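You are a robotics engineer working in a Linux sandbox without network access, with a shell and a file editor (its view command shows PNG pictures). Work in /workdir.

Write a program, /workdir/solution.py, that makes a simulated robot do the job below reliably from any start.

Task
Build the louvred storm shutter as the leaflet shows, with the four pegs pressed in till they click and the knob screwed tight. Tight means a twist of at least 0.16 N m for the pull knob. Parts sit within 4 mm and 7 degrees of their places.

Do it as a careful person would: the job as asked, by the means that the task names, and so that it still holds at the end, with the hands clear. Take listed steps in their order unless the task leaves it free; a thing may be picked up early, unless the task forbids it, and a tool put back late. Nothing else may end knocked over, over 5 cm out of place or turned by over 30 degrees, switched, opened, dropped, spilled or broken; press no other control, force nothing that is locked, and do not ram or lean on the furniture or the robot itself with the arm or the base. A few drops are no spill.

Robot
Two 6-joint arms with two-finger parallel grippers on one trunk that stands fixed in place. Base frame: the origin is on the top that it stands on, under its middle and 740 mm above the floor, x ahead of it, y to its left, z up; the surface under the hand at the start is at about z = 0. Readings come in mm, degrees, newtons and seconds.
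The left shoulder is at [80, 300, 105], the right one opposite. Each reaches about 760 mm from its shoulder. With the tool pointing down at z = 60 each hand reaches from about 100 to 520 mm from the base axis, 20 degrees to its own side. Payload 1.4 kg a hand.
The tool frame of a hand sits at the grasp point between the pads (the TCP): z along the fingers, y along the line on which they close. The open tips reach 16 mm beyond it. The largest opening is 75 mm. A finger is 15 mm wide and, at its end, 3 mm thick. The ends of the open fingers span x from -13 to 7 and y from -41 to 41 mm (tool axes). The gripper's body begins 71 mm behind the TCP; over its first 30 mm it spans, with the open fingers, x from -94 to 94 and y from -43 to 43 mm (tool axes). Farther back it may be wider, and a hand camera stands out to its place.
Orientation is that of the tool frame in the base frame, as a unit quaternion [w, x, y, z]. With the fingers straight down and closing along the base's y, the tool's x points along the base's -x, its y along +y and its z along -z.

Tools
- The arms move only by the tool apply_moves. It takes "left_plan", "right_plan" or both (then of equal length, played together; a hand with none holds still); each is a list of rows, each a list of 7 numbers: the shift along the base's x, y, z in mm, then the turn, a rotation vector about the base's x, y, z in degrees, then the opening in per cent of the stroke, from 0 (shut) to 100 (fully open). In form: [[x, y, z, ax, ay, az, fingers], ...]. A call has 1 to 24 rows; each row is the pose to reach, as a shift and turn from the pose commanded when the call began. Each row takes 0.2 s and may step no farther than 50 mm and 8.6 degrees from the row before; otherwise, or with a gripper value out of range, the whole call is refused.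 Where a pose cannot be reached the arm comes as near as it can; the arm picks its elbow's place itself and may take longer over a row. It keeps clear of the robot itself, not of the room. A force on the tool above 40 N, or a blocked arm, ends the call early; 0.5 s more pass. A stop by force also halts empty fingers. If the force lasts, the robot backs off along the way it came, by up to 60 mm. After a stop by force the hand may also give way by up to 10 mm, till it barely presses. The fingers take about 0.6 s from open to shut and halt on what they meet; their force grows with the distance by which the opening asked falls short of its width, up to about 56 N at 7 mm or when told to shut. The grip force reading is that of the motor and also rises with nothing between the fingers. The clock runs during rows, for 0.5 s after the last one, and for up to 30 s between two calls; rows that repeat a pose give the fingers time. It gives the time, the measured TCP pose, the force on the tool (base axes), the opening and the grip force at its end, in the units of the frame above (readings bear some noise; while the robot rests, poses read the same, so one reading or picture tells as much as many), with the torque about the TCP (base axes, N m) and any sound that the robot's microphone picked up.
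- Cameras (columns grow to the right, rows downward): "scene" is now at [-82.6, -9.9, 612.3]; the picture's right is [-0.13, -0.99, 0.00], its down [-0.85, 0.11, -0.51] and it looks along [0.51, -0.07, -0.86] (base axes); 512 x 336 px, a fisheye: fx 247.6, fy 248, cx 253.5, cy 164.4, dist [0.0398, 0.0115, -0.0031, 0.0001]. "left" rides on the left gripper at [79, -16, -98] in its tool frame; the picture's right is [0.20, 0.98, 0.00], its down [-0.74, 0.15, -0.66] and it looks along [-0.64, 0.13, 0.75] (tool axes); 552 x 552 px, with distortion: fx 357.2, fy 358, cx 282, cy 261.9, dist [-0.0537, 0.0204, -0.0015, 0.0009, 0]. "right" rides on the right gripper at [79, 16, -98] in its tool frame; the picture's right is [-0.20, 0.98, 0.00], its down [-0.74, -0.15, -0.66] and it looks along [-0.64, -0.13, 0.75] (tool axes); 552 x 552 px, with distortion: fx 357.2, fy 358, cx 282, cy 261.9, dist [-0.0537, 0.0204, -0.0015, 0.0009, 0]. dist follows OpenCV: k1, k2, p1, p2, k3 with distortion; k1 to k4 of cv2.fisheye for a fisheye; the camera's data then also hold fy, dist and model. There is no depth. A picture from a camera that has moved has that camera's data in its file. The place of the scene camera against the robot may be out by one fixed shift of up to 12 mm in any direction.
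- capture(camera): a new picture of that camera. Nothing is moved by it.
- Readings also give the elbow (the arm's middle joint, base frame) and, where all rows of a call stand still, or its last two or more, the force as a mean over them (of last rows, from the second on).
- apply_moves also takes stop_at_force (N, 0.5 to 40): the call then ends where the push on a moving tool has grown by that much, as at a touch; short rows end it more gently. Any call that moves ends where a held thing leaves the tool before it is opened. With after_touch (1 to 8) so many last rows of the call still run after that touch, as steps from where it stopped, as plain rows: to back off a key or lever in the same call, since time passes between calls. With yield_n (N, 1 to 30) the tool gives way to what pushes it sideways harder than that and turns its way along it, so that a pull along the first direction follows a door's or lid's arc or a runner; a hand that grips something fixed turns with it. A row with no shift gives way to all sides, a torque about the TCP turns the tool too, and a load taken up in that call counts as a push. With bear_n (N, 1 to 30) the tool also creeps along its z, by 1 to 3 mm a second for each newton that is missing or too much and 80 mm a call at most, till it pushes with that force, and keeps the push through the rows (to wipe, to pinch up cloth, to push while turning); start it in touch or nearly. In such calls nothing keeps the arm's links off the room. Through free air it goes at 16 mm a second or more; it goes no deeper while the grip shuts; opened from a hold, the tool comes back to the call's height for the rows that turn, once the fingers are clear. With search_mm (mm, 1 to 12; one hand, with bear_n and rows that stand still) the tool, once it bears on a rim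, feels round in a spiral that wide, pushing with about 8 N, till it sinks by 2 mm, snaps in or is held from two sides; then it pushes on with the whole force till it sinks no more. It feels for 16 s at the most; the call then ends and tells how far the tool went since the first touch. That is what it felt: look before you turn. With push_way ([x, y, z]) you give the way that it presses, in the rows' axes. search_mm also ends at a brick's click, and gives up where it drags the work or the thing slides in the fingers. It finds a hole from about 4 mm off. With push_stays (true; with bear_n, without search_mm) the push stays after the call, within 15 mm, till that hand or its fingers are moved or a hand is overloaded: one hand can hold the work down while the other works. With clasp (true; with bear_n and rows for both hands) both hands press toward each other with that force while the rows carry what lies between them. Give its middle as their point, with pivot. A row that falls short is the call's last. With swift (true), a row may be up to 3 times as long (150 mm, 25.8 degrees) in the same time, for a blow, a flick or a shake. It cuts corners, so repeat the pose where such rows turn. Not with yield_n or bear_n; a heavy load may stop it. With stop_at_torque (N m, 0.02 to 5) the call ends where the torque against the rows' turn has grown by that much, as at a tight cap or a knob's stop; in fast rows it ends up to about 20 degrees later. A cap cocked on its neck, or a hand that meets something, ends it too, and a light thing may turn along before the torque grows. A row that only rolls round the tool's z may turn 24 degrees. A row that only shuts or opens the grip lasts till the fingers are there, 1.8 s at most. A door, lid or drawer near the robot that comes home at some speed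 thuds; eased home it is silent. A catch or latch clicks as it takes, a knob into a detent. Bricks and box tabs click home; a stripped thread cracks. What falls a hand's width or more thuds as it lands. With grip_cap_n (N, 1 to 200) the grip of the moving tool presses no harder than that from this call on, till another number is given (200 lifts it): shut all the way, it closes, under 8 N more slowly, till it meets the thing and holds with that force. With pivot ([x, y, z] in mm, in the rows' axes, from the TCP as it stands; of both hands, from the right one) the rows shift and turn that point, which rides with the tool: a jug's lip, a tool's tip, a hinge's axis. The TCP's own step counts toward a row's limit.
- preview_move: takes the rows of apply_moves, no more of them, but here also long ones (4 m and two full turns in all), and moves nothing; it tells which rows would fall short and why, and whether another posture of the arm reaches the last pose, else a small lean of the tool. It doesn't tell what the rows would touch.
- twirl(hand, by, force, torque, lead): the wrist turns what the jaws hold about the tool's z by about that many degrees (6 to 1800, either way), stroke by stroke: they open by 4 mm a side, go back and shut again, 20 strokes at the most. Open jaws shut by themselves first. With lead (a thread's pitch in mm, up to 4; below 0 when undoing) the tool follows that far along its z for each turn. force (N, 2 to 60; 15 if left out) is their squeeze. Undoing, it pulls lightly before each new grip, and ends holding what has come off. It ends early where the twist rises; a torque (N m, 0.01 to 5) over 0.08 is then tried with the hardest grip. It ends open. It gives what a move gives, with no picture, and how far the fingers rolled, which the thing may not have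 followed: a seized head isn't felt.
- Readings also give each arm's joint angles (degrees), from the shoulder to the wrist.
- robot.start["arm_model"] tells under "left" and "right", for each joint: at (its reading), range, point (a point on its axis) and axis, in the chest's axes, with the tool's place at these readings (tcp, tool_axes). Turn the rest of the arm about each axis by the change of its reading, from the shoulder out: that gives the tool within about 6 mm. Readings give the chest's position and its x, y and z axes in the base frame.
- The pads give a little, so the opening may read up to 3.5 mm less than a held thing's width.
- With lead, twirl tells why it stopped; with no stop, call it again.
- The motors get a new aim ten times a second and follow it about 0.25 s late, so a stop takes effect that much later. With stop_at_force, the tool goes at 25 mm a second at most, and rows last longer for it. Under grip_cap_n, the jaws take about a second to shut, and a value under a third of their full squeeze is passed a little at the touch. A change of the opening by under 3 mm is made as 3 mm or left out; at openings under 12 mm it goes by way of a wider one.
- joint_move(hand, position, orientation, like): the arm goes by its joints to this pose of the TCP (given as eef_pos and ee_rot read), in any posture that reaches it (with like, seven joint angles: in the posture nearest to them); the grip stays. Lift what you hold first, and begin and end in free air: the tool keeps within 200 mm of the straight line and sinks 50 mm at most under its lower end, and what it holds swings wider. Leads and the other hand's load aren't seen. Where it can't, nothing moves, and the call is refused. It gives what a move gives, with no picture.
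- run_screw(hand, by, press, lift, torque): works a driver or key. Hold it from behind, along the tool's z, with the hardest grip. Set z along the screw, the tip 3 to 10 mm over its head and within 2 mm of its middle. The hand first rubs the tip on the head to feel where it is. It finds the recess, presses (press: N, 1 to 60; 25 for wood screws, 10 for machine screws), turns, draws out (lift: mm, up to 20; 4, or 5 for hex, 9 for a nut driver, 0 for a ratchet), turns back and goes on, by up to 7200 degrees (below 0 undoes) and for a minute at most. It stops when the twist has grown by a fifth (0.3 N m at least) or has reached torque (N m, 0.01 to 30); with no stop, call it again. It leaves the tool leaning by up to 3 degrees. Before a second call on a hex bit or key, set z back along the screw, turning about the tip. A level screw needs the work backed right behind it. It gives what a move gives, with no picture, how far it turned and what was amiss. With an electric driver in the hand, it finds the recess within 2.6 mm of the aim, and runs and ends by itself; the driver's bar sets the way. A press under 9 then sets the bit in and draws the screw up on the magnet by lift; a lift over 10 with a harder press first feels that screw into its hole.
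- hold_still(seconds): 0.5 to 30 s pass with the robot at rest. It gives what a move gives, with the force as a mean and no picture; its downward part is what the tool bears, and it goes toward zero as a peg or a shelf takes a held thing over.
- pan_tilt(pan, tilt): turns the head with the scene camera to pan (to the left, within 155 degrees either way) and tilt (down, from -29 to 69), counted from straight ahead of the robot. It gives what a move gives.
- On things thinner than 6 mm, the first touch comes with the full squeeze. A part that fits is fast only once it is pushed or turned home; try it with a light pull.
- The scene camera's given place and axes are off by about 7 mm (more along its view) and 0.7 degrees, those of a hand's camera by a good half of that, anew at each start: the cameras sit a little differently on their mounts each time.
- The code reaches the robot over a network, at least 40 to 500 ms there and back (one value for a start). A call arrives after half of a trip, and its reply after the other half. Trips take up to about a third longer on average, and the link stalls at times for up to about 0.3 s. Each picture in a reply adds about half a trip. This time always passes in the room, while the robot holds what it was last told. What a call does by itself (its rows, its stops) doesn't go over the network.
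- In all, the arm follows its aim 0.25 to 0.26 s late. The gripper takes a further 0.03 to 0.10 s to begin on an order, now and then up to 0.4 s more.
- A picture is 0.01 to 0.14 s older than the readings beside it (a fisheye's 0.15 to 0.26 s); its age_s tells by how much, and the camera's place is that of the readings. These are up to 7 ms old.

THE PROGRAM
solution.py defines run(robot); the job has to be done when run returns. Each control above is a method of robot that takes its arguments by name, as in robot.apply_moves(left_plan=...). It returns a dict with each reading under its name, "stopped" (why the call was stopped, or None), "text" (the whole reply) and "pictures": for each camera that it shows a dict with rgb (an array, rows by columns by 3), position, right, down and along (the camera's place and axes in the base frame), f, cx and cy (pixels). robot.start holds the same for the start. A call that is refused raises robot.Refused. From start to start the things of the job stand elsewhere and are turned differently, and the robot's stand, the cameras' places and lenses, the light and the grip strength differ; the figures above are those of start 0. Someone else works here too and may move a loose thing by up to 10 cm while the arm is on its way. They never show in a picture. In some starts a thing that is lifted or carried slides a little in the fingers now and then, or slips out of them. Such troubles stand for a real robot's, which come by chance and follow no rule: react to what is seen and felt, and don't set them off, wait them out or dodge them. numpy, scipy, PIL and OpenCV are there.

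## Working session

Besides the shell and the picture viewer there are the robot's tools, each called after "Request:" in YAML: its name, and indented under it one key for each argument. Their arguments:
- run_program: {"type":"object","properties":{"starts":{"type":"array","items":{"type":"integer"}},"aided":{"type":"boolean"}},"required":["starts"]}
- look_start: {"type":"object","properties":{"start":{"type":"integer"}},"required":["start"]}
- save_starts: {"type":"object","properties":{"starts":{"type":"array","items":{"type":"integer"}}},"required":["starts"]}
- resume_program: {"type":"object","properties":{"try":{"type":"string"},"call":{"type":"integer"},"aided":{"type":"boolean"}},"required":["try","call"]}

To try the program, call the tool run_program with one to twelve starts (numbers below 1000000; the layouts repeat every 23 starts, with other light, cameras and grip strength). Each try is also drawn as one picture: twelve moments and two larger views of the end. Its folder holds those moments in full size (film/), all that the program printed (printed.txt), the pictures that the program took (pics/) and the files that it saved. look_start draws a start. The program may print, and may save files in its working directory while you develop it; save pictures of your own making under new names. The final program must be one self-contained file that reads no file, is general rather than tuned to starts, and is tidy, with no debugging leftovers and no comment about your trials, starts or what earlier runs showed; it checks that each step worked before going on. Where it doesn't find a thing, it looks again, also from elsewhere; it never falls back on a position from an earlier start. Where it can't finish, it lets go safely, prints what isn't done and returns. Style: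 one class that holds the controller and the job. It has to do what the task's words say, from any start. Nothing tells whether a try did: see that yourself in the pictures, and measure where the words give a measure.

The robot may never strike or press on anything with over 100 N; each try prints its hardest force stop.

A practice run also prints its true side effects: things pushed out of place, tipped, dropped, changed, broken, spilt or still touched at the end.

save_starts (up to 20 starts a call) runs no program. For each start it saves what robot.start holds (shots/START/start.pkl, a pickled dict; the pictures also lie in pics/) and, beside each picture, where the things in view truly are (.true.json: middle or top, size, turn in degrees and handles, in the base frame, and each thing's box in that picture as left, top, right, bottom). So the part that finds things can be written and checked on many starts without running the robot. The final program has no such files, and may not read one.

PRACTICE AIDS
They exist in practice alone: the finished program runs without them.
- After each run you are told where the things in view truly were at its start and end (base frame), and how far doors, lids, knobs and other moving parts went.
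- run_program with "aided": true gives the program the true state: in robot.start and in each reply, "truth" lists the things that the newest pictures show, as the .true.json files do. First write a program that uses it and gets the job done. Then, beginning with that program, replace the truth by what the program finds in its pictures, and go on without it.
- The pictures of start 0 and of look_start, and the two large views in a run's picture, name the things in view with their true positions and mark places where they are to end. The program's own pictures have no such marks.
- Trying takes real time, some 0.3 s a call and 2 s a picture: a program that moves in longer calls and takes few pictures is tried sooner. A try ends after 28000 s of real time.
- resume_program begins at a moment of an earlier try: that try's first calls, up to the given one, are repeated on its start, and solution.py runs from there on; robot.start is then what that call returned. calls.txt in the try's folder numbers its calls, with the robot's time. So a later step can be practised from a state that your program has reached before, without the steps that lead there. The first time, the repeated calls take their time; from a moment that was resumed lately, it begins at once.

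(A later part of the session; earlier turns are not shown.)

```bash
cd /workdir/dev; cat p5_motion.py p6_seeing.py; ls ../runs/058_start150 | grep -v '^d[0-9]'; ls ../runs/058_start150 | tail -12; cat ../runs/058_start150/printed.txt | tail
```

```text
# ---------------------------------------------------------------- the controller and the job

class Setback(Exception):
    """A step did not work out; the job takes stock and has another go."""


class Place:
    """Where a part is taken or let go, with its equivalent poses there."""

    def __init__(self, kind, pose):
        if kind.round and abs(pose[2, 2]) < 0.9:
            lying = min(kind.rests, key=lambda rest: abs(rest[2, 2] - pose[2, 2]) + (abs(rest[2, 2]) > 0.9))
            pose = pose_of(pose[:3, 3], Z, unit(pose[:3, 2] * [1, 1, 0]) * lying[2, 0] + lying[2, 2] * Z)
        elif kind.round:
            pose = pose_of(pose[:3, 3], X, pose[2, 2] * Z)
        self.kind, self.pose, self.poses = kind, pose, pose @ kind.turns

    def away(self, T):
        """The shift by which a tool at T lifts the part away: out of a slot or hole, or else backwards too."""
        if self.kind is SLAT:
            return 60 * steepest(T)
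        return 40 * Z if self.pose[2, 3] > COMB_TOP else 30 * (Z - T[:3, 2])


class Seat(Place):
    """Where a part belongs (home), over the seats beneath it; it is let go so many millimetres short of that."""

    def __init__(self, name, kind, home, up, short, lift, beneath=()):
        super().__init__(kind, shift(up * short) @ home)
        self.name, self.home, self.up, self.lift, self.beneath = name, home, up, lift, beneath
        self.part, self.done = None, False

    def away(self, T):
        return self.up * self.lift

    def misfit(self, part):
        """The step from home to where the part is, in the axes of the part."""
        pose = max(inverse(self.home) @ part.pose @ self.kind.turns, key=np.trace)
        return gap(np.eye(4), pose) * [1, 1, 1, 1, 1, not self.kind.round]

    def offset(self):
        """At a peg's seat: by how much the strip's hole lies beside the frame's."""
        holes = apply(self.beneath[0].part.pose, np.outer([-136.2, 136.2], X))
        return min((holes - self.home[:3, 3]) * [1, 1, 0], key=length)

    def holds(self, part):
        threaded = self.kind is not PEG or length(self.offset()) < 8
        return threaded and (np.abs(self.misfit(part)) < SEATED[self.kind][1]).all()


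class ShutterBuilder:
    """Finds the parts, moves the arms and builds the shutter."""

    def __init__(self, robot):
        self.robot, self.random = robot, np.random.default_rng(0)
        self.arms = [Arm(hand) for hand in HANDS]
        self.things, self.seats, self.guard = [Thing(TRUNK, np.eye(4))], [], Room(None, [Thing(GUARDED, np.eye(4))])
        self.frame, self.bench = None, np.ones(MAP.shape[:2], bool)
        self.balances, self.grippers, self.slots, self.lost = {}, {}, [], set()
        self.outlooks = itertools.cycle([(0, 0), (-20, -55), (15, 0), (0, -55), (-20, 0)])
        self.mirages, self.haunts, self.searched = [], [], []
        self.scene_error, self.clicked, self.attempt, self.fussy = 0.0, False, 1, True
        self.take_readings(robot.start)

    # ------------------------------------------------------------ moving

    def take_readings(self, reply):
        for arm in self.arms:
            arm.read(np.delete(reply[arm.hand + "_joint angles"], 2), reply[arm.hand + "_width"])
        self.clicked |= "snap" in reply["text"] or "click" in reply["text"]
        return reply

    def other(self, arm):
        return self.arms[arm is self.arms[0]]

    def reset_aim(self, arm):
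        """Makes the arm's command known exactly, by sending it to where it is."""
        arm.aim = forward(arm.hand, arm.q + arm.lag(arm.q, np.zeros(6)))
        x, y, z, w = Rotation.from_matrix(arm.aim[:3, :3]).as_quat().tolist()
        try:
            self.take_readings(self.robot.joint_move(hand=arm.hand, position=arm.aim[:3, 3].tolist(),
                                                     orientation=[w, x, y, z], like=np.insert(arm.q, 2, 0).tolist()))
            arm.aim_known = True
        except self.robot.Refused:
            pass

    def play(self, arm, aims, **options):
        """Commands these joint angles, one set a row, and gives the last reply."""
        poses = [forward(arm.hand, q) for q in aims]
        while poses:
            steps = [gap(arm.aim, T) for T in poses[:24]]
            steps = list(itertools.takewhile(lambda step: length(step[3:]) < 110, steps))
            rows = [[*step.tolist(), arm.opening / 0.75] for step in steps]
            try:
                reply = self.take_readings(self.robot.apply_moves(**{arm.hand + "_plan": rows}, **options))
            except self.robot.Refused as refusal:
                self.reset_aim(arm)
                raise Setback(f"a move of the {arm.hand} arm was refused: {refusal}") from None
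            arm.aim, poses = poses[len(rows) - 1], poses[len(rows):]
            if reply["stopped"] or "out of reach" in reply["text"]:
                for each in self.arms if reply["stopped"] else [arm]:
                    each.aim, each.aim_known = forward(each.hand, each.q), False
                arm.barred.append(arm.q)
                raise Setback(f"the {arm.hand} arm was stopped: {reply['stopped'] or 'out of reach'}")
        return reply

    def sweep(self, arm, aims, pace=1.0, **options):
        """Eases the command along these joint angles; at pace 1 the rows are as long as they may be."""
        aims = [joints_for(arm.hand, arm.aim), *aims]
        fine = np.vstack([aims[0]] + [np.linspace(a, b, int(np.abs(b - a).max() / 2) + 2)[1:]
                                      for a, b in zip(aims, aims[1:])])
        poses = [forward(arm.hand, q) for q in fine]
        sizes = [max(length(step[:3]) / 44, length(step[3:]) / 7) for step in map(gap, poses, poses[1:])]
        progress = np.cumsum([0, *np.maximum(sizes, np.abs(np.diff(fine, axis=0)).max(1) / 9) + 1e-6])
        t = np.linspace(0, 1, math.ceil(1.5 * progress[-1] / pace) + 1)[1:]
        at = progress[-1] * np.append(t * t * (3 - 2 * t), 1)
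        return self.play(arm, np.column_stack([np.interp(at, progress, column) for column in fine.T]), **options)

    def follow(self, arm, path, pace=1.0, free=True):
        """Takes the joints through the path, each commanded ahead by its friction; a slow move takes that up first."""
        aims, last = [], arm.q
        lead = joints_for(arm.hand, arm.aim) - arm.q
        for q in path:
            moving = np.abs(q - last) > 0.07
            arm.way = np.where(moving, np.sign(q - last), arm.way)
            lead = np.where(moving, arm.lag(q, arm.way), lead)
            if pace < 0.35 and not aims:
                aims.append(last + lead)
            last = np.where(moving, q, last)
            aims.append(last + lead)
        reply = self.sweep(arm, aims, pace)
        if free and arm.aim_known:
            arm.learn_lag(path[-1], moving)
        return reply

    def glide(self, arm, goal, pace=0.3, free=True):
        """Takes the tool along a straight line."""
        start = arm.pose()
        step = gap(start, goal)
        count = math.ceil(max(length(step[:3]) / 4, length(step[3:]) / 1.5, 1))
        path = [arm.joints(nudged(start, step * (n + 1) / count)) for n in range(count)]
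        if min(map(joint_room, path)) < min(1.0, joint_room(arm.q) - 1):
            raise Setback(f"the {arm.hand} arm cannot reach")
        return self.follow(arm, path, pace, free)

    def rise(self, arm, step):
        """Shifts the tool by the step, or by as much of it as the joints allow."""
        goals = [shift(step * share) @ arm.pose() for share in (1.0, 0.8, 0.6, 0.4)]
        self.glide(arm, next((T for T in goals if joint_room(arm.joints(T)) > 1), goals[-1]), 0.4, free=False)

    def settle(self, arm, goal, tolerance=0.8):
        """Brings the tool to within so many millimetres of the goal, or as near as the joints' friction lets it."""
        for count in range(10):
            step = gap(arm.pose(), goal)
            if max(length(step[:3]), 3 * length(step[3:])) < tolerance + 0.04 * count ** 2:
                return
            self.glide(arm, goal, 0.5)

    def grip(self, arm, opening, **options):
        """Sets the fingers' opening (mm), with the joints' commands slack so that the arm stays put."""
        arm.opening = opening
        self.play(arm, [arm.q + arm.lag(arm.q, np.zeros(6))] * 4, **options)

    # ------------------------------------------------------------ finding ways

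    def room(self, arm, without=(), margin=None):
        """What the arm has to mind; the other arm counts only if a margin round it is given."""
        other, without = self.other(arm), [*without, *(each.load for each in self.arms)]
        balls = None if margin is None else other.balls(other.q, other.width, other.cargo())
        return Room(arm, [thing for thing in self.things if thing not in without], balls, margin)

    def balks(self, arm, path, opening, alone=False):
        """For each leg of a path: whether the robot would hold the arm back there, to keep clear of itself."""
        count, plans = 24 // len(path), {}
        for each, legs in [(arm, path), (self.other(arm), [ASIDE] * len(path))][:1 + alone]:
            rows = [[0.0] * 7]
            for a, b in zip([each.q, *legs], legs):
                for q in np.linspace(a, b, count + 1)[1:]:
                    step = gap(each.aim, forward(each.hand, q + each.lag(q, np.sign(b - a))))
                    both_ways = step[3:], step[3:] - 360 * unit(step[3:] + 1e-9)
                    rotvec = min(both_ways, key=lambda way: length(way - rows[-1][3:6]))
                    rows.append([*step[:3].tolist(), *rotvec.tolist(), opening / 0.75])
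            plans[each.hand + "_plan"] = rows[1:]
        try:
            text = self.robot.preview_move(**plans)["text"]
        except self.robot.Refused:
            text = ""
        short = re.search(arm.hand + r" hand would fall short: row ([\d, ]+)[^)]*would meet", text)
        return np.isin(range(len(path)), [(int(row) - 1) // count for row in short[1].split(",")] if short else [])

    def balks_at(self, arm, postures, opening):
        """The same for the steps between these postures, wherever the arm is now and with the other one aside."""
        above = np.array([postures[0][0], -20, 90, 70, 90, postures[0][5]])
        return self.balks(arm, [above, *postures], opening, alone=True)[2:]

    def route(self, arm, goal, room, berth=30):
        """Joint angles that lead to the goal, so many millimetres clear of everything on the way; or None."""
        width, load, ends = arm.opening if not arm.load else arm.width, arm.cargo(), (arm.q, goal)
        tight = [(forward(arm.hand, q)[:3, 3], room.clearance(q, width, load)) for q in ends]
        weights = np.array([1.0, 1.0, 0.8, 0.45, 0.4, 0.3])

        def clear(a, b):
            for q in np.linspace(a, b, int(np.abs((b - a) * weights).sum() / 2.5) + 2)[1:]:
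                place = forward(arm.hand, q)[:3, 3]
                if joint_room(q) < min(4, joint_room(a), joint_room(b)) - 0.5:
                    return False
                eased = [(length(place - end), end[2], clearance) for end, clearance in tight]
                if place[2] < min(110, *(z + 0.3 * far - 6 for far, z, _ in eased)):
                    return False
                if room.clearance(q, width, load) < min(berth, *(free + 0.15 * far - 4 for far, _, free in eased)):
                    return False
            return True

        nodes = [*ends] + [q - np.array(lift) for q in ends
                           for lift in ([0, 7, 0, 0, 0, 0], [0, 18, 0, -8, 0, 0], [0, 35, -8, -20, 0, 0])]
        nodes += [np.array([q[0], *fold, 90, roll]) for q in ends for fold in FOLDS for roll in (arm.q[5], goal[5])]
        nodes += arm.trail[-6:]
        for _ in range(900 // berth):
            nodes.append(arm.q + (goal - arm.q) * self.random.uniform(size=6)
                         + self.random.normal([0, -20, 0, 0, 0, 0], [15, 15, 20, 20, 20, 20]))
        nodes = np.array(nodes[:2] + [q for q in nodes[2:] if joint_room(q) > 4])
        costs = cdist(nodes * weights, nodes * weights) + 3
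        for _ in range(6):
            path = cheapest_path(costs, lambda a, b: costs[a, b] if clear(nodes[a], nodes[b]) else math.inf, 300)
            if path is None:
                break
            barred = np.flatnonzero(self.balks(arm, nodes[path[1:]], width))
            if not len(barred):
                return nodes[path[1:]]
            costs[path[barred[0]], path[barred[0] + 1]] = math.inf
        return None

    def travel(self, arm, goal, together=False):
        """Takes the arm to these joint angles; the other arm makes way unless the two work together."""
        if joint_room(goal) < 1:
            raise Setback(f"the {arm.hand} arm cannot reach")
        if not together:
            self.make_way(arm, np.linspace(arm.q, goal, 5))
        for margin, berth in ((12, 30), (12, 15)) if together else ((45, 30), (20, 30), (20, 15)):
            path = self.route(arm, goal, self.room(arm, margin=margin), berth)
            if path is not None:
                break
            if not together:
                self.make_way(arm, np.linspace(arm.q, goal, 5), math.inf)
        else:
            raise Setback(f"the {arm.hand} arm finds no free way")
        arm.trail += [arm.q, *path[:-1]]
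        self.follow(arm, path)
        if not arm.aim_known or np.abs(arm.q - goal).max() > 2:
            self.reset_aim(arm)
            self.follow(arm, [goal], 0.5)

    def make_way(self, arm, postures, near=130.0):
        """Folds the other arm out of the way if it is near this one in any of these postures."""
        other, mine = self.other(arm), np.vstack([arm.balls(q, arm.width, arm.cargo()) for q in postures])

        def crowding(q):
            balls = other.balls(q, other.width, other.cargo())
            return np.exp(-(cdist(balls[:, :3], mine[:, :3]) - balls[:, 3:] - mine[:, 3]).min(1) / 30).sum()

        if between(mine, other.balls(other.q, other.width, other.cargo())) < near:
            goals = [np.array([azimuth, *FOLDS[0], 90, 0.0]) for azimuth in (0, -35, -70, 35)]
            for goal in sorted(goals, key=lambda q: crowding(q) + abs(q[0]) / 1000):
                helps = crowding(goal) < 0.8 * crowding(other.q)
                path = self.route(other, goal, self.room(other, margin=30)) if helps else None
                if path is not None:
                    self.follow(other, path)
                    return

    def ease(self, arm, tools):
        """For an array of tool poses: how awkward they are by the joints' limits and the bench alone; inf if barred."""
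        q = arm.joints(tools, rough=True)
        body = tool_balls(arm.hand, 30, np.eye(4))
        body = body[body[:, 2] < -50]
        height = (tools[..., 2, :3] @ body[:, :3].T + tools[..., 2, 3:] - body[:, 3]).min(-1)
        slack = np.where((height > 0) & (tools[..., 2, 2] < 0), joint_room(q), 0)
        return np.where(slack > 4, 15 / np.maximum(slack, 1) + (q[..., 5] / 150) ** 2, np.inf)

    def effort(self, arm, room, T, aways, width):
< truncated lines 282-472 >
...t)

    def lose(self, part):
        """Forgets a part that has to be found again before any other of its kind is used."""
        self.forget(part)
        self.lost.add(part.shape)

    def on_frame(self, points):
        return (np.abs(apply(inverse(self.frame.pose), points)[..., :2]) < [120, 175]).all(-1)

    def plan_view(self, picture, colour, level):
        """A map of how surely the cells at this height show the colour where no known thing accounts for it."""
        cells, eye = MAP + level * Z, picture.pose[:3, 3]
        pixels = picture.project(cells)
        shown = picture.shows(pixels, 1) & self.bench & (np.linalg.norm(cells - eye, axis=2) < 3 * (eye[2] - level))
        view = np.where(shown, picture.sample(picture.mask(colour), pixels), np.float32(0.15))
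        marked = (view > 0.2) & (colour != "wood")
        balls = np.vstack([arm.balls(arm.q, arm.width)[0 if picture.fisheye else TOOL_BALLS:] for arm in self.arms])
        points, centres = cells[marked], balls[:, :3] - eye
        ahead = (points - eye) @ centres.T / np.linalg.norm(points - eye, axis=1)[:, None]
        covered = ((ahead > 0) & ((centres ** 2).sum(1) - ahead ** 2 < (balls[:, 3] + 3) ** 2)).any(1)
        for thing in self.things:
            if thing.shape in (LEAFLET, TRUNK):
                covered |= picture.hidden(points, [(thing.shape, thing.pose)], 0, 12 if thing.shape is LEAFLET else 35)
            elif thing.shape.colour == colour:
                covered |= picture.hidden(points, [(thing.shape, thing.pose)], -200, 4)
        view[marked] *= ~covered
        return view

    def matches(self, view, kind, rest):
        """For each cell of the map: how well the kind's outline fits there at best, and at which heading."""
        scores, headings = np.zeros_like(view), np.zeros_like(view)
        x, y, wide, high = cv2.boundingRect(cv2.erode((view > 0.4).astype(np.uint8), np.ones((2, 2))))
        border = int(kind.radius / CELL / 2) + 10
        window = np.s_[max(y - border, 0):y + high + border, max(x - border, 0):x + wide + border]
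        for yaw in np.arange(-90, 270 if kind is PEG else 90, max(2.5, 400 / kind.radius)) if wide else ():
            score = cv2.filter2D(view[window], -1, kind.footprint(turn(Z * yaw) @ rest, CELL))
            headings[window][score > scores[window]] = yaw
            scores[window] = np.maximum(scores[window], score)
        return scores, headings

    def make_out(self, arm, picture, kind, place):
        """The part that a hand's picture shows at a place on the map, on the bench or on something; or None."""
        eye, spot, options = picture.pose[:3, 3], place[:3, 3], []
        rise, room = (eye - spot) / (eye[2] - spot[2]), Room(None, self.things)
        variants, perches = fan(Z, range(0, 360, 60 if kind is KNOB else 360)), [(0, 0), (14, 0), (RAIL_TOP, 0)]
        if not kind.round:
            variants = [shift(X * mm) for mm in (0, -10, 10, -22, 22)]
            perches += [(lift, s * math.degrees(lift / kind.radius)) for lift in (6, RAIL_TOP / 2) for s in (1, -1)]
        for variant, (lift, tilt), rest in itertools.product(variants, perches, kind.rests):
            pose = place @ variant @ turn(Y * tilt) @ rest
            pose[:3, 3] += rise * (rest[2, 3] + lift - spot[2]) - Z * rest[2, 3]
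            thing = Thing(kind, pose)
            doubt = thing.doubt(4) if kind.round else thing.doubt(7) + spread(pose, 0, [10 * bool(tilt), 0, 0])
            doubt[:3, :3] += np.outer(rise, rise) * (8 if lift else 1) ** 2
            fit = self.best_fit(picture, thing, doubt, 3)
            afloat = lift > 0 and room.distances(apply(fit.pose, kind.points)).min() > 6
            worth = fit.worth() * (1 + fit.ends) * (1 - 0.08 * (lift > 0) - (0.4 if kind.round else 0.1) * afloat)
            options.append((worth * (fit.count > 2.5 * kind.enough), len(options), thing, doubt, fit))
            if min(fit.share, fit.ends) > 0.88 and options[-1][0]:
                break
        worth, _, thing, doubt, fit = max(options)
        fit = worth and fit.share > 0.55 and self.measure(arm, picture, thing, doubt, start=fit.pose)
        if not fit:
            return None
        thing.ground()
        whole = picture.shows(picture.project(thing.bounds())).all()
        thing.shaky = not kind.round and not (whole and fit.share > 0.75 and fit.ends > 0.6)
        return thing

    def count_rack(self, arm, picture):
        """Adds the missing slats that a close picture shows standing in the rack."""
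        def missing(slat):
            known = [np.abs(apply(inverse(slat.pose), each.pose[:3, 3])) for each in self.all_of(SLAT)]
            return len(known) < SLAT.count and not any((offset < [60, 15, 25]).all() for offset in known)

        for slat in [Thing(SLAT, slot) for slot in self.slots]:
            if missing(slat) and self.measure(arm, picture, slat, slat.doubt(3), 0.6) and missing(slat):
                self.things.append(slat)

    def spot(self, picture, kind, arm=None):
        """Adds the missing things of a kind that a picture shows: roughly, or closely in one from the arm."""
        if kind is SLAT:
            self.count_rack(arm, picture)
        if len(self.all_of(kind)) == kind.count:
            return
        rest = kind.rests[0]
        corners = apply(rest, kind.corners)
        level = rest[2, 3] if kind in PARTS else corners[:, 2].max()
        view = self.plan_view(picture, "bright" if kind is RACK else kind.colour, level)
        scores, headings = self.matches(view, kind, rest)
        if kind is PEG and not arm:
            scores[self.on_frame(MAP)] *= 0.5
        for mirage in self.mirages:
            if mirage.shape is kind and not arm:
                scores[np.linalg.norm(MAP - mirage.pose[:3, 3], axis=2) < 30] *= 0.6
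        for _ in range(kind.count + 3):
            cell = np.unravel_index(scores.argmax(), scores.shape)
            if scores[cell] < 0.27 or len(self.all_of(kind)) == kind.count:
                return
            place = shift(MAP[cell]) @ turn(Z * headings[cell])
            thing = self.make_out(arm, picture, kind, shift(level * Z) @ place) if arm else Thing(kind, place @ rest)
            local, margin = apply(inverse(place), MAP)[..., :2], 8 if arm else 20
            if thing is None:
                scores[np.linalg.norm(local, axis=2) < 4 + kind.radius / 6] = 0
            else:
                thing.score = scores[cell]
                scores[((local > corners.min(0)[:2] - margin) & (local < corners.max(0)[:2] + margin)).all(2)] = 0
                self.things.append(thing)

    def spot_again(self, arm, picture, part):
        """Looks all over a close picture for a part that is not in its known place; gives whether it is there."""
        self.things.remove(part)
        known, part.sure = len(self.things), False
        self.spot(picture, part.shape, arm)
        found = self.things[known:]
        for each in found:
            each.shaky &= length(each.pose[:3, 3] - part.pose[:3, 3]) > 20
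        self.things += [] if found else [part]
        return bool(found)

    def overview(self):
        """A picture of the whole bench from the scene camera, with the arms raised out of its way."""
        pan, azimuth = next(self.outlooks)
        for arm in self.arms:
            if self.frame is None:
                self.follow(arm, [arm.q - [0, 20 * (arm.q[1] > 0), 0, 0, 0, 0], RAISED])
            else:
                self.travel(arm, np.append(azimuth, RAISED[1:]))
        self.robot.pan_tilt(pan=pan, tilt=56)
        self.robot.hold_still(seconds=0.5)
        data = self.robot.capture(camera="scene")["pictures"]["scene"]
        return Picture(data, pose_of(data["position"], data["right"], data["along"]))

    def find_room(self, picture):
        """Finds the bench's ends, with the wall at the right one, and the leaflet that stands at its back."""
        self.things, self.bench = self.things[:1], np.ones_like(self.bench)
        wood = self.plan_view(picture, "wood", 0)[(MAP[:, 0, 0] > 150) & (MAP[:, 0, 0] < 600)].mean(0)
        ends = MAP[0, np.convolve(wood > 0.5, np.ones(9), "same") > 4, 1]
        if len(ends) < 2:
            raise Setback("the bench is not to be seen")
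        self.bench = (MAP[..., 1] > ends[0] + 10) & (MAP[..., 1] < ends[-1] - 10)
        self.bench &= Room(None, self.things).distances(MAP.reshape(-1, 3)).reshape(self.bench.shape) > 10
        self.things.append(Thing(WALL, shift(ends[0] * Y)))
        white = (self.plan_view(picture, "white", 0) > 0.5) & (MAP[..., 0] > 380)
        white = cv2.morphologyEx(white.astype(np.uint8), cv2.MORPH_OPEN, np.ones((5, 5)))
        hulls = [cv2.convexHull(each) for each in cv2.findContours(white, cv2.RETR_EXTERNAL, cv2.CHAIN_APPROX_NONE)[0]]
        if hulls:
            columns, rows = cv2.approxPolyDP(max(hulls, key=cv2.contourArea), 5, True)[:, 0].T
            corners = MAP[rows, columns]
            a, b = max(zip(corners, np.roll(corners, -1, 0)), key=lambda edge: edge[1][1] - edge[0][1])
            if length(b - a) > 250:
                self.things.append(Thing(LEAFLET, pose_of((a + b) / 2, a - b, Z) @ turn(X * -30)))

    def find_frame(self, picture):
        """Places the frame on the bench, and gives by how much the camera has it too high."""
        self.spot(picture, FRAME)
        for frame in self.all_of(FRAME):
            rise = unit(picture.pose[:3, 3] - frame.pose[:3, 3])
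            doubt = spread(frame.pose, 6, [0.5, 0.5, 3])
            doubt[:3, :3] += np.outer(rise, rise) * 15 ** 2
            fit = self.best_fit(picture, frame, doubt)
            if fit.share > 0.4:
                self.frame, frame.pose = frame, pose_of(fit.pose[:3, 3] * [1, 1, 0], fit.pose[:3, 0], Z)
                self.things += [Thing(BATTENS, frame.pose), Thing(STUD, frame.pose)]
                return fit.pose[2, 3]
        raise Setback("the frame is not to be seen")

    def survey(self):
        """Finds the room, the frame and whatever else the scene camera shows."""
        picture = self.overview()
        if self.frame is None:
            self.find_room(picture)
            self.scene_error = self.find_frame(picture)
        picture.pose[2, 3] -= self.scene_error
        for kind in (STRIP, PEG, KNOB) + (() if self.slots else (RACK,)):
            self.spot(picture, kind)
        for kind in (BLOCK, REST):
            known = self.all_of(kind)
            self.things = [thing for thing in self.things if thing.shape is not kind]
            self.spot(picture, kind)
            if known and (known[0].sure or all(thing.score < known[0].score for thing in self.all_of(kind))):
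                self.things = [thing for thing in self.things if thing.shape is not kind] + known
        for fixture in self.all_of(BLOCK) + self.all_of(REST) if self.seats else ():
            self.see_fixture(fixture)

    def see_fixture(self, known):
        """Places the block or the rest closely, as parts may lie right beside it."""
        arm = self.face(known.bounds(), 290)
        if arm is None:
            return
        picture = self.photograph(arm)
        self.see_frame(arm, picture)
        self.things.remove(known)
        self.spot(picture, known.shape)
        rivals = [known, *self.all_of(known.shape)]
        best = max(rivals, key=lambda rival: self.best_fit(picture, rival, rival.doubt(8)).worth())
        self.things = [thing for thing in self.things if thing.shape is not known.shape]
        self.things.append(best if self.measure(arm, picture, best, best.doubt(8), 0.45) else known)

    def unpack(self, rack):
        """Takes note of the single slats in the rack and of their holder."""
        self.things.remove(rack)
        self.slots = [rack.pose @ slot for slot in RACK_SLOTS]
        self.things += [Thing(HOLDER, rack.pose)] + [Thing(SLAT, slot) for slot in self.slots]

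    def face(self, points, distance):
        """Points a free hand's camera at the points, from a fresh side; gives that arm, or None."""
        for arm in sorted(self.arms, key=lambda arm: length(points.mean(0) - arm_base(arm.hand))):
            goal = None if arm.load else self.viewpoint(arm, points, distance, arm.views[-2:])
            if goal is not None:
                arm.views.append(goal)
                self.travel(arm, goal)
                return arm
        return None

    def look_at(self, point, distance, target=None):
        """Looks at a point with a free hand's camera, and brings the things round it up to date."""
        arm = self.face(target.bounds() if target else point[None], distance)
        if arm is None:
            return
        picture = self.photograph(arm)
        self.see_frame(arm, picture)
        for thing in [thing for kind in (RACK, *PARTS) for thing in self.loose(kind)]:
            middle = thing.pose[None, :3, 3]
            plain = (picture.shows(picture.project(middle), 60)[0] and length(middle - point) < 200
                     and not picture.hidden(middle + 5 * Z, self.screens(picture, thing), 12, 3)[0])
            if thing is target or plain and thing.shape.round:
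                vague = thing.shape in (STRIP, PEG, KNOB) and not thing.sure
                if vague or not self.measure(arm, picture, thing, thing.doubt(3 if thing.sure else 8)):
                    self.forget(thing)
                elif thing.shape is RACK:
                    self.unpack(thing)
        for kind in PARTS if self.slots else PARTS[1:]:
            self.spot(picture, kind, arm)

    def seek(self, kind):
        """Looks for a missing part: where one was last, from above, then close up, starting where others lay."""
        known, points = len(self.loose(kind)), MAP[60:380:95, 50::100][self.bench[60:380:95, 50::100]] + 10 * Z
        last = [part.pose[:3, 3] * [1, 1, 0] + 10 * Z for part in self.mirages if part.shape is kind and part.real][-1:]
        haunts = last + [spot for shape, spot in self.haunts if shape is kind] or [self.frame.pose[:3, 3]]
        visits = np.array([self.searched.count(tuple(point)) for point in points])
        points = points[np.argsort(cdist(points, haunts).min(1) + 250 * visits)]
        for point in [*last, None, *(spot + RAIL_TOP * Z for spot in last), *points]:
            if point is None:
                self.survey()
            else:
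                self.searched.append(tuple(point))
                self.look_at(point, 280)
            if len(self.loose(kind)) > known:
                return
        raise Setback(f"a {kind.name} is nowhere to be seen")
calls.txt
ck_1002_peg4.bin
ck_106_slat3.bin
ck_165_slat4.bin
ck_223_slat5.bin
ck_280_slat6.bin
ck_340_slat7.bin
ck_36_slat1.bin
ck_412_coverstrip1.bin
ck_453_coverstrip2.bin
ck_495_peg1.bin
ck_514_peg1.bin
ck_659_peg2.bin
ck_73_slat2.bin
ck_810_peg3.bin
ck_882_peg3.bin
film
film.png
pics
printed.txt
solution.py
d160.jpg
d161.jpg
d162.jpg
d163.jpg
d164.jpg
d165.jpg
d166.jpg
film
film.png
pics
printed.txt
solution.py
```

```bash
cd /workdir/dev; cat p8_build.py; cat off.py
```

```text
    # ------------------------------------------------------------ seating the parts

    def sight(self, arm, strict=True):
        """Measures the load against the frame; gives whether the frame was made out."""
        picture = self.photograph(arm)
        if not self.see_load(arm, picture) and strict:
            raise Setback(f"the {arm.hand} camera does not make out the {arm.load.shape.name} in the hand")
        return self.see_frame(arm, picture) is not None

    def line_up(self, arm, goal, tolerance):
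        """Brings the load to the goal by eye; a fine approach follows a coarse one, which has to show the frame."""
        seen = tolerance < 2
        for count in range(6):
            seen |= self.sight(arm)
            corners = arm.load.shape.corners
            miss = np.linalg.norm(apply(arm.load.pose, corners) - apply(goal, corners), axis=1).max()
            print('  miss', round(miss, 1), gap(arm.load.pose, goal))
            self.settle(arm, goal @ inverse(arm.hold), min(max(tolerance / 2, 0.8), 2))
            if length(gap(arm.load.pose, goal)[:3]) > 10:
                break
            if seen and miss < tolerance + 0.4 * count:
                return
        raise Setback(f"the {arm.load.shape.name} does not line up")

    def lower(self, arm, goal, up, pace=0.25):
        """Takes the load to the goal, and gives by how much it stays short of it."""
        self.glide(arm, goal @ inverse(arm.hold), pace, free=False)
        print('  lowered', gap(goal, arm.load.pose))
        return (arm.load.pose[:3, 3] - goal[:3, 3]) @ up

    def deepest(self, arm, home, up, opening, least):
        """How far short of home the load has to be let go, for the fingers to open freely."""
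        room = self.room(arm)
        return next((short for short in np.arange(least, 20, 0.5)
                     if room.clearance(arm.joints(shift(up * short) @ home @ inverse(arm.hold)), opening) > 1), 20)

    def leave(self, arm, seat, opening):
        """Lets the load go in its seat."""
        seat.part = arm.load
        self.let_go(arm, opening)

    def gauge(self, arm, part, doubt):
        """Measures a part against the frame; gives whether it was made out."""
        picture = self.photograph(arm)
        self.see_frame(arm, picture)
        return self.measure(arm, picture, part, doubt) is not None

    def inspect(self, seat, arm=None):
        """Measures the part in the seat, if need be from other sides; one that is too far off counts as loose.

        A peg that is not to be made out is left for the fingers to find.
        """
        part, doubt = seat.part, SEATED[seat.kind][0]
        for view in range(4):
            if view or arm is None:
                arm = self.face(part.bounds(), 200 if part.shape.round else 280) or arm or self.arms[0]
            if self.gauge(arm, part, spread(seat.home, *doubt) + part.doubt(2.5 * view + 0.1)):
                print('  seated', seat.misfit(part))
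                if seat.holds(part):
                    return
                if view:
                    break
        else:
            if seat.kind is PEG and part.sure:
                return
            self.lose(part)
        seat.part, seat.done = None, False
        raise Setback(f"the {part.shape.name} is not in its seat")

    def insert_slat(self, arm, seat, goal):
        """Dips one end of the slat between the rails and draws it against its rail, so that the other end clears."""
        slat, up = arm.load, seat.up
        home = seat.home @ inverse(seat.pose) @ goal
        under = -home[:3, 1] * np.sign(home[2, 1])

        def staged(end, short, ahead, lean, sink):
            return nudged(home, np.append(short * up + ahead * end + sink * under, lean * cross(up, end)))

        ends = np.outer([1, -1], home[:3, 0] * np.sign(inverse(arm.hold)[0, 3]))
        tools = np.array([staged(end, 72, -3, 5, 1) for end in ends]) @ inverse(arm.hold)
        easier = np.argmin(self.ease(arm, tools) + [0, 1])
        end = ends[easier]
        self.travel(arm, arm.joints(tools[easier]))
        for _ in range(3):
            self.line_up(arm, staged(end, 68, -3, 5, 1), 6)
            for stage in ((56, -3, 5, 1), (56, 5.5, 5, 1), (46, 4, 0, 1.5), (30, 0.5, 0, 0.5)):
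                self.lower(arm, staged(end, *stage), up, 0.2)
            self.sight(arm, self.fussy)
            shorts = (apply(slat.pose @ inverse(home), home[:3, 3] + 98 * ends) - home[:3, 3]) @ up
            print('  now', gap(home, slat.pose), shorts)
            if shorts.max() < 39:
                break
            self.lower(arm, staged(end, 68, 0, 0, 0), up)
        else:
            raise Setback("the slat does not go into its slots")
        self.lower(arm, shift(up * self.deepest(arm, home, up, 12, 8)) @ home, up)
        self.leave(arm, seat, 14)
        slat.pose = home
        self.rise(arm, 50 * up)

    def lay_strip(self, arm, seat, goal):
        """Sets the strip's near end down, draws it against the end rail, and then lowers the far end."""
        strip, home = arm.load, seat.home @ inverse(seat.pose) @ goal
        near = home[:3, 0] * np.sign(inverse(arm.hold)[0, 3])
        inward = unit((self.frame.pose[:3, 3] - home[:3, 3]) * [1, 1, 0])
        heel = shift(home[:3, 3] + 147 * near - 6 * Z)

        def staged(rise, ahead, aside, lean):
            leaning = heel @ turn(cross(Z, near) * lean) @ inverse(heel) @ home
            return shift(rise * Z + ahead * near + aside * inward) @ leaning

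        self.travel(arm, arm.joints(staged(40, -5, 3, 3) @ inverse(arm.hold)))
        for _ in range(3):
            self.line_up(arm, staged(18, -5, 3, 3), 3)
            for stage in ((1.5, -5, 3, 3), (1.5, 4, 2.5, 3), (2, 3.5, 2.5, -0.7), (2, 2, 0.3, -0.7)):
                self.lower(arm, staged(*stage), Z, 0.15)
            self.sight(arm, self.fussy)
            ends = apply(strip.pose @ inverse(home), heel[:3, 3] - np.outer([0, 294], near))
            print('  now', gap(home, strip.pose), ends[:, 2])
            if ends[:, 2].max() < RAIL_TOP - 2.3:
                break
            self.lower(arm, staged(18, 0, 3, 3), Z)
        else:
            raise Setback("the cover strip does not go down between the rails")
        self.leave(arm, seat, 28)
        strip.pose = home
        self.glide(arm, shift(45 * Z + 25 * near) @ arm.pose(), 0.5)

    def see_strip(self, arm, seat):
        """Measures the strip under a peg's seat; it lies loose, and a peg may drag it aside."""
        strip, picture = seat.beneath[0].part, self.photograph(arm)
        self.see_frame(arm, picture)
        for loose, share in ((2, 0.7), (10, 0.75), (2, 0.55)):
            doubt = spread(strip.pose, [0.8, 0.7 * loose, 0.2], [0.2, 0.05, 0.2 * loose])
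            if self.measure(arm, picture, strip, doubt, share):
                break
        print('  offset', seat.offset())

    def pecks(self, arm):
        """Level shifts at which to try for a hole; most lie along the camera's view, where it judges worst."""
        across = arm.pose()[:3, 1] * [1, 1, 0]
        return PECKS @ [cross(across, Z), across]

    def find_hole(self, arm, home, short):
        """With the peg through the strip, feels for the frame's hole; if in doubt, it ends where that should be."""
        for peck in [*self.pecks(arm)[:7], 0 * Z]:
            self.settle(arm, shift(peck + Z * 16) @ home @ inverse(arm.hold), 0.8)
            self.lower(arm, shift(peck + Z * short) @ home, Z, 0.08)
            self.sight(arm, False)
            print('  in hole', short, gap(home, arm.load.pose))
            if arm.load.pose[2, 3] - home[2, 3] < max(PEG_STARTED, short + 1.5):
                return

    def start_peg(self, arm, seat, goal):
        """Feeds the peg through the strip's hole, pecking round if need be, and stands it in the frame's."""
        peg, home = arm.load, seat.home @ inverse(seat.pose) @ goal
        self.travel(arm, arm.joints(shift(Z * 60) @ home @ inverse(arm.hold)))
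        self.line_up(arm, shift(Z * 42) @ home, 8)
        self.clicked = False
        for peck in self.pecks(arm):
            self.see_strip(arm, seat)
            peck += seat.offset()
            self.line_up(arm, shift(peck + Z * 30) @ home, 1.2)
            stuck = self.lower(arm, shift(peck + Z * 15) @ home, Z, 0.08)
            if stuck < 4 or stuck < 8 and self.lower(arm, shift(peck + Z * 12) @ home, Z, 0.08) < 6:
                break
            self.lower(arm, shift(peck + Z * 28) @ home, Z)
        else:
            raise Setback("the peg does not find the strip's hole")
        self.find_hole(arm, home, self.deepest(arm, home, Z, 24, 8))
        self.leave(arm, seat, 28)
        peg.pose, below = shift(Z * 10) @ home, seat.beneath[0]
        below.part.pose = below.home
        self.glide(arm, shift(Z * 15) @ arm.pose() @ shift(-30 * Z), 0.4)

    def best_press(self, seat):
        """How best to press a peg: (arm, grasp, tool pose, by how much each joint is led for each newton)."""
        options, least, best = [], math.inf, None
        for arm in self.arms:
            room = self.room(arm, [seat.part])
            for roll, grasp in itertools.product(ROLLS, PEG_PRESSES):
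                T = seat.home @ roll @ grasp.pose
                effort = self.effort(arm, room, T, [35 * Z], 30)
                if effort < math.inf:
                    levers = np.degrees(carried(seat.home[:3, 3] - T[:3, 3]) @ jacobian(arm.hand, arm.joints(T)))[2]
                    give = np.degrees(-levers / 1000 / arm.STIFFNESS)
                    effort += 6 * np.abs(give[3:]).sum() + angle(T[:3, 2], -Z) / 10
                    options.append((effort, arm, grasp, T, give))
        for effort, arm, grasp, T, give in sorted(options, key=lambda option: option[0]):
            if effort < least:
                effort += self.balks_at(arm, arm.joints(T) + np.outer([0, 15, 26], give), 16) @ [10, 4]
                if effort < least:
                    least, best = effort, (arm, grasp, T, give)
        if best is None:
            raise Setback("no hand can press the peg")
        print('  press with', best[0].hand, least, min(option[0] for option in options), angle(best[2][:3, 2], -Z), best[0].joints(best[2]))
        return best

    def press_peg(self, seat):
        """Takes the peg's head from above and presses it straight down, harder and harder till it clicks."""
        arm, grasp, T, give = self.best_press(seat)
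        peg, arm.opening = seat.part, 30
        self.travel(arm, arm.joints(shift(40 * Z) @ T))
        self.see_strip(arm, seat)
        if not seat.holds(peg):
            seat.part = None
            raise Setback("the peg stands beside the strip")
        self.gauge(arm, peg, spread(peg.pose, 1, 2))
        proud = seat.misfit(peg)[2]
        print('  proud', proud, gap(seat.home, peg.pose))
        self.glide(arm, shift(Z * proud) @ T)
        self.settle(arm, shift(Z * proud) @ T)
        self.close_on(arm, peg, grasp)
        print('  width', arm.width)
        if proud > PEG_STARTED:
            seat.part, home = None, pose_of(seat.home[:3, 3], peg.pose[:3, 0], Z)
            self.find_hole(arm, home, 8)
            seat.part, T = peg, home @ inverse(arm.hold)
        arm.load = None
        for newtons in range(4, 29, 3):
            height, clicked = gap(T, arm.pose())[2], self.clicked
            q, lead = arm.joints(shift(Z * (height - 1)) @ T), newtons * give
            self.sweep(arm, [q + arm.lag(q, np.sign(lead) * (np.abs(lead) > 0.1)) + lead], 0.2)
            print('  press', newtons, gap(T, arm.pose()), self.last[arm.hand + '_wrist_force'])
            if clicked or gap(T, arm.pose())[2] < -7:
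                break
        self.sweep(arm, [arm.q], 0.5)
        self.grip(arm, 30)
        self.glide(arm, shift(35 * Z) @ T, free=False)
        if not self.clicked and (self.fussy or proud > 1):
            arm.barred.append(arm.joints(T))
            raise Setback("the peg has not clicked")
        peg.pose = seat.home
        if self.gauge(arm, peg, spread(peg.pose, [1, 1, 3], 1)) and seat.misfit(peg)[2] > 3.5 and self.fussy:
            raise Setback("the peg stands proud")
        print('  seated', seat.misfit(peg))

    def stroke(self, arm, seat):
        """The longest run of tool poses, 5 degrees apart, by which the arm can turn the knob on its stud."""
        upright = pose_of(seat.home[:3, 3] + KNOB_GRIP * Z, arm_base(arm.hand) - seat.home[:3, 3], -Z)
        tools, room = upright @ fan(Z, range(-150, 151, 5)), self.room(arm, self.all_of(KNOB))
        free = [self.effort(arm, room, T, [6 * Z], 44) < math.inf for T in tools]
        runs = [list(run) for usable, run in itertools.groupby(range(len(tools)), lambda n: free[n]) if usable]
        tools = tools[max(runs, key=len, default=[])]
        ends = np.flatnonzero(self.ease(arm, shift(35 * Z) @ tools) < math.inf)
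        return tools[ends[0]:ends[-1] + 1] if len(ends) else tools[:0]

    def roll(self, arm, tools, height, free=False):
        """Takes the tool through these poses, raised by the height; gives the torque then felt about the vertical."""
        reply = self.follow(arm, [arm.joints(shift(height * Z) @ T) for T in tools], free=free)
        return abs(reply[arm.hand + "_torque"][2])

    def start_knob(self, arm, seat, _):
        """Sets the knob on its stud, turns it back to find the thread, and then gives it a first turn."""
        knob, tools = arm.load, self.stroke(arm, seat)
        if len(tools) < 10:
            raise Setback("the hand has no room to turn the knob")
        first = int(np.argmin(self.ease(arm, shift(35 * Z) @ tools) - tools[:, :3, 0] @ self.frame.pose[:3, 1]))
        home = pose_of(seat.home[:3, 3], (tools[first] @ arm.hold)[:3, 0], Z)
        self.make_way(arm, arm.joints(tools, rough=True))
        self.travel(arm, arm.joints(shift(Z * 35) @ home @ inverse(arm.hold)))
        self.line_up(arm, shift(Z * 25) @ home, 8)
        self.line_up(arm, shift(Z * 14) @ home, 1.2)
        for peck in 1.2 * np.array([0 * X, 0 * X, X, -X, Y, -Y]):
            self.settle(arm, shift(peck + Z * 11) @ home @ inverse(arm.hold), 0.6)
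            self.lower(arm, shift(peck + Z * 3) @ home, Z, 0.08)
            self.sight(arm, self.fussy)
            print('  on stud', gap(home, knob.pose))
            if knob.pose[2, 3] - home[2, 3] < 7.5:
                break
        else:
            raise Setback("the knob does not find its stud")
        turns = tools @ inverse(tools[first]) @ home @ inverse(arm.hold)
        self.roll(arm, turns[first::-1], 4)
        self.roll(arm, turns, 3.5)
        self.leave(arm, seat, 44)
        knob.pose = shift(Z * 5.5) @ home
        self.glide(arm, shift(Z * 25) @ arm.pose())

    def screw_knob(self, seat):
        """Runs the knob down with a light grip that slips at the end, then turns it firmly till it is tight."""
        knob = seat.part
        arm, tools = max(((arm, self.stroke(arm, seat)) for arm in self.arms), key=lambda option: len(option[1]))
        if len(tools) < 10:
            raise Setback("no hand has room to turn the knob")
        arm.opening, before, friction, firm = 44, math.inf, 0.0, 0
        self.make_way(arm, arm.joints(tools, rough=True))
        self.travel(arm, arm.joints(shift(32 * Z) @ tools[0]))
        for _ in range(3600 // (5 * len(tools)) + 4):
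            if not self.gauge(arm, knob, spread(seat.home, [0.3, 0.3, 1], 0.5)):
                raise Setback("the knob is not to be made out on its stud")
            height = seat.misfit(knob)[2]
            firm += firm > 0 or height < 2 and before - height < len(tools) / 180
            before = height
            self.settle(arm, shift(height * Z) @ tools[0], 2)
            self.grip(arm, 0, grip_cap_n=15 if not firm else 45 if firm < 3 else 200)
            for piece in np.array_split(np.arange(1, len(tools)), len(tools) // 3 if firm else 1):
                twist = self.roll(arm, tools[piece], height - 0.5) - friction
                print('  twist', round(height, 2), firm, round(twist, 2), friction)
                if firm and twist > TIGHT:
                    break
            self.grip(arm, 44)
            felt = self.roll(arm, tools[piece[-1]::-1], height, free=True)
            friction = friction if firm else felt
            if firm and twist > TIGHT:
                self.rise(arm, 30 * Z)
                return
        raise Setback("the knob does not come tight")

    # ------------------------------------------------------------ the job

    def lay_out_seats(self):
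        """The seats in the leaflet's order."""
        F = self.frame.pose
        slots = [F @ shift([0, 102 - SLOT_PITCH * n, 23.9]) @ turn(X * SLOT_LEAN) for n in range(SLAT.count)]
        slats = [Seat(f"slat {n + 1}", SLAT, slot, slot[:3, 2], 10, 62) for n, slot in enumerate(slots)]
        strips = [Seat(f"cover strip {n + 1}", STRIP, F @ shift([x, 0, COMB_TOP + 6]) @ turn(Z * 90), Z, 5, 40, slats)
                  for n, x in enumerate((89.25, -89.25))]
        pegs = [Seat(f"peg {n + 1}", PEG, F @ shift(hole + 19.6 * Z), Z, 13, 45, [strips[n // 2]])
                for n, hole in enumerate(PEG_HOLES)]
        self.seats = [*slats, *strips, *pegs, Seat("knob", KNOB, F @ shift([0, 159, RAIL_TOP + 14.8]), Z, 5, 35)]

    def recover(self, afresh):
        """After a setback: notes a part that was lost, gets the hands out of harm's way and, if asked, empties them."""
        for arm in self.arms:
            if arm.load and arm.width < arm.grasp.width - 4.5:
                self.lose(arm.load)
                arm.load = None
            with contextlib.suppress(Setback):
                if not arm.load and not arm.opening:
                    self.grip(arm, arm.width + 16)
            with contextlib.suppress(Setback):
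                if arm.pose()[2, 3] < 100:
                    self.rise(arm, 50 * (Z if arm.load and arm.load.shape.round else steepest(arm.pose())))
            with contextlib.suppress(Setback):
                if arm.load and afresh:
                    self.set_aside(arm)

    def fill(self, seat):
        """Does one step of the leaflet, from whatever state an earlier attempt at it has left."""
        arm, idle = None, not any(arm.load for arm in self.arms)
        for below in seat.beneath:
            covered = any(above.part for above in self.seats if below in above.beneath)
            if not below.done or idle and self.attempt > 3 and not covered:
                self.fill(below)
        if idle and seat.part is None:
            if seat.kind is PEG:
                self.see_strip(self.face(seat.home[None, :3, 3], 200) or self.arms[0], seat)
            seat.part = next(filter(seat.holds, self.candidates(seat.kind)), None)
        if seat.part is None:
            inserts = {SLAT: self.insert_slat, STRIP: self.lay_strip, PEG: self.start_peg, KNOB: self.start_knob}
            arm, goal = self.fetch(seat)
            inserts[seat.kind](arm, seat, goal)
        self.inspect(seat, arm)
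        if seat.kind is PEG:
            self.press_peg(seat)
        if seat.kind is KNOB:
            self.screw_knob(seat)
        seat.done = True

    def withdraw(self, arm):
        """Empties the hand and raises it clear of the work."""
        if arm.load:
            self.set_aside(arm)
        self.travel(arm, RAISED)

    def persist(self, step, *arguments, tries=12):
        """Does a step, taking stock after each setback; the later attempts put up with poorer pictures."""
        for count in range(1, tries + 1):
            self.attempt, self.fussy = count, count < 5
            try:
                return step(*arguments)
            except Setback as setback:
                print(f"Setback: {setback}.")
                self.recover(afresh=count % 3 == 0)
                if count == tries:
                    raise

    def prepare(self):
        """Finds the frame and gets both arms to agree with it."""
        for arm in self.arms:
            self.reset_aim(arm)
        self.persist(self.survey)
        self.lay_out_seats()
        for arm in self.arms:
            self.persist(self.calibrate, arm)

    def build(self):
        """Follows the leaflet to its end, or says what is left undone."""
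        try:
            self.prepare()
            for last, seat in zip(self.seats[:1] + self.seats, self.seats):
                if seat.kind is not last.kind:
                    self.persist(self.survey)
                if not seat.done:
                    self.persist(self.fill, seat)
            print("The shutter is built.")
        except Setback as setback:
            undone = ", ".join(seat.name for seat in self.seats if not seat.done)
            print(f"Not done, as {setback}: {undone or 'all steps'}.")
        for arm in self.arms:
            with contextlib.suppress(Setback):
                self.persist(self.withdraw, arm, tries=4)
# offline harness: loads the dev parts
import pickle,glob,json,os,sys,time
for f in ('p1_geom','p2_vision','p3_things','p4_arm'): pass
exec(''.join(open(f'/workdir/dev/{f}.py').read() for f in ('p1_geom','p2_vision','p3_things','p4_arm','p5_motion','p6_seeing','p7_job','p8_build')))
np.set_printoptions(precision=2,suppress=True,linewidth=170)
class FakeRobot:
    Refused=KeyError
    def __init__(s,q): s.start={h+'_joint angles':np.insert(q,2,0) for h in HANDS}; s.start.update({h+'_width':75. for h in HANDS}); s.start['text']=''
def grid(ims,cols,out='/workdir/v/a.png'):
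    ims=list(ims)
    H=max(i.shape[0] for i in ims);W=max(i.shape[1] for i in ims)
    ims=[cv2.copyMakeBorder(i,0,H-i.shape[0],0,W-i.shape[1],0) for i in ims]
    while len(ims)%cols: ims.append(ims[0]*0)
    cv2.imwrite(out,np.vstack([np.hstack(ims[i:i+cols]) for i in range(0,len(ims),cols)]))
def mapimage(b,pics,k=.6):
    best=np.ones(MAP.shape[:2]); im=np.zeros(MAP.shape,np.float32)
    for p in pics:
        px=p.project(MAP+12*Z); off=np.abs(2*px/(p.size-1)-1).max(-1); u=off<best; best[u]=off[u]; im[u]=p.sample(p.rgb,px)[u]
    im=np.clip(im[...,::-1]*1.3,0,255).astype(np.uint8)
    for t in b.things:
        if t.shape in (TRUNK,FRAME): continue
        for so in t.shape.solids[:1 if t.shape is LEAFLET else 9]:
            P=(apply(t.pose,so)[:,1::-1]-MAP[0,0,1::-1])/CELL
            cv2.polylines(im,[cv2.convexHull((P*8).astype(np.int32))],True,(0,255,0) if t.shape is not PEG else (255,255,0),1,cv2.LINE_AA,3)
    c=int((b.frame.pose[1,3]+1100)/2); im=im[:,max(c-390,0):c+300]
    return cv2.resize(im[::-1,::-1],None,fx=k,fy=k,interpolation=cv2.INTER_AREA)

SH={k.name:k for k in (FRAME,SLAT,STRIP,PEG,KNOB,RACK,BLOCK,REST)}; SH.update(leaflet=LEAFLET,trunk=TRUNK,wall=WALL,holder=HOLDER,battens=BATTENS,stud=STUD)
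def layout(n):
    b=ShutterBuilder(FakeRobot(RAISED)); L=pickle.load(open(f'/workdir/dev/lay{n}.pkl','rb')); b.bench=L[-1][1]
    b.things=[Thing(SH[k],T@turn(X*-30*(k=='leaflet'))) for k,T in L[:-1]]; b.frame=b.all_of(FRAME)[0]; b.lay_out_seats()
    for a in b.arms: a.errors*=0
    if b.all_of(RACK): b.unpack(b.all_of(RACK)[0])
    return b
def chain_text(b,chain):
    o=[]
    for c in chain[1:-1]:
        if isinstance(c,Place): o.append('@')
        else:
            gs=chain[0].kind.grasps; o.append(c[0].hand[0].upper()+str(gs.index(c[1]) if c[1] in gs else 'h'))
    return '>'.join(o)
import zlib
_src=open('/workdir/dev/dbg.py').read(); exec(_src[_src.index('def statics'):_src.index('CK = None')])
def ckload(run,name,index=0):
    d=sorted(glob.glob(f'/workdir/runs/*{run}*'),key=len)[0]
    f=sorted(glob.glob(f'{d}/ck_*_{name}.bin'),key=lambda f:int(f.split('ck_')[1].split('_')[0]))[index]
    b=ShutterBuilder(FakeRobot(RAISED)); b.__dict__.update(undump(open(f,'rb').read())); [x.__dict__.setdefault('trail', []) for x in b.arms]; [x.__dict__.setdefault('shaky', False) for x in b.things]; return b
def why(b,part,seat):
    kind=part.shape
    print('part',part.pose[:3,3],'x',part.pose[:3,0],'z',part.pose[:3,2],'sure',part.sure,'r',[round(length((part.pose[:3,3]-arm_base(h))[:2])) for h in HANDS])
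    print('  near',[(getattr(t.shape,'name','?'),t.pose[:3,3].round().tolist(),round(heading(t.pose[:3,0]))) for t in b.things if t is not part and length(t.pose[:2,3]-part.pose[:2,3])<230])
    for nm,place in (('pick',Place(kind,part.pose)),('seat',seat)):
        for a in b.arms:
            room=b.room(a,[part]); o=[]
            for gi,g in enumerate(kind.grasps):
                if place is seat and not g.final: continue
                t=b.tools_at(place,g); e=b.ease(a,t).min() if len(t) else np.inf
                if e<np.inf: o.append(f'{gi}:{e:.1f}/{b.best_tool(a,room,place,g)[0]:.1f}')
            print('  ',nm,a.hand,' '.join(o))
def stored(run,n):
    d=sorted(glob.glob(f'/workdir/runs/*{run}*'),key=len)[0]
    if d not in _ST: _ST[d]=pickle.load(open(d+'/store.pkl','rb'))
    e=next(e for e in _ST[d] if e['n']==n); return e,Picture(e['data'],e['pose'],e['balance'])
_ST={}

def _balks(self,arm,path,opening,alone=False):
    o=[]
    for q in path:
        balls=tool_balls(arm.hand,opening,forward(arm.hand,q)); o.append((self.guard.distances(balls[:,:3])-balls[:,3]).min()<-16)
    return np.array(o)
ShutterBuilder.balks=_balks
def heading(v): return math.degrees(math.atan2(v[1], v[0]))
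def loadpic(f):
    d=json.load(open(f[:-4]+'.json')); d['rgb']=cv2.imread(f)[...,::-1].copy(); return d
def picfiles(run,cam=''):
    return sorted(glob.glob(f'/workdir/runs/{run}/pics/*{cam}.png'),key=lambda f:int(os.path.basename(f).split('_')[0]))
```

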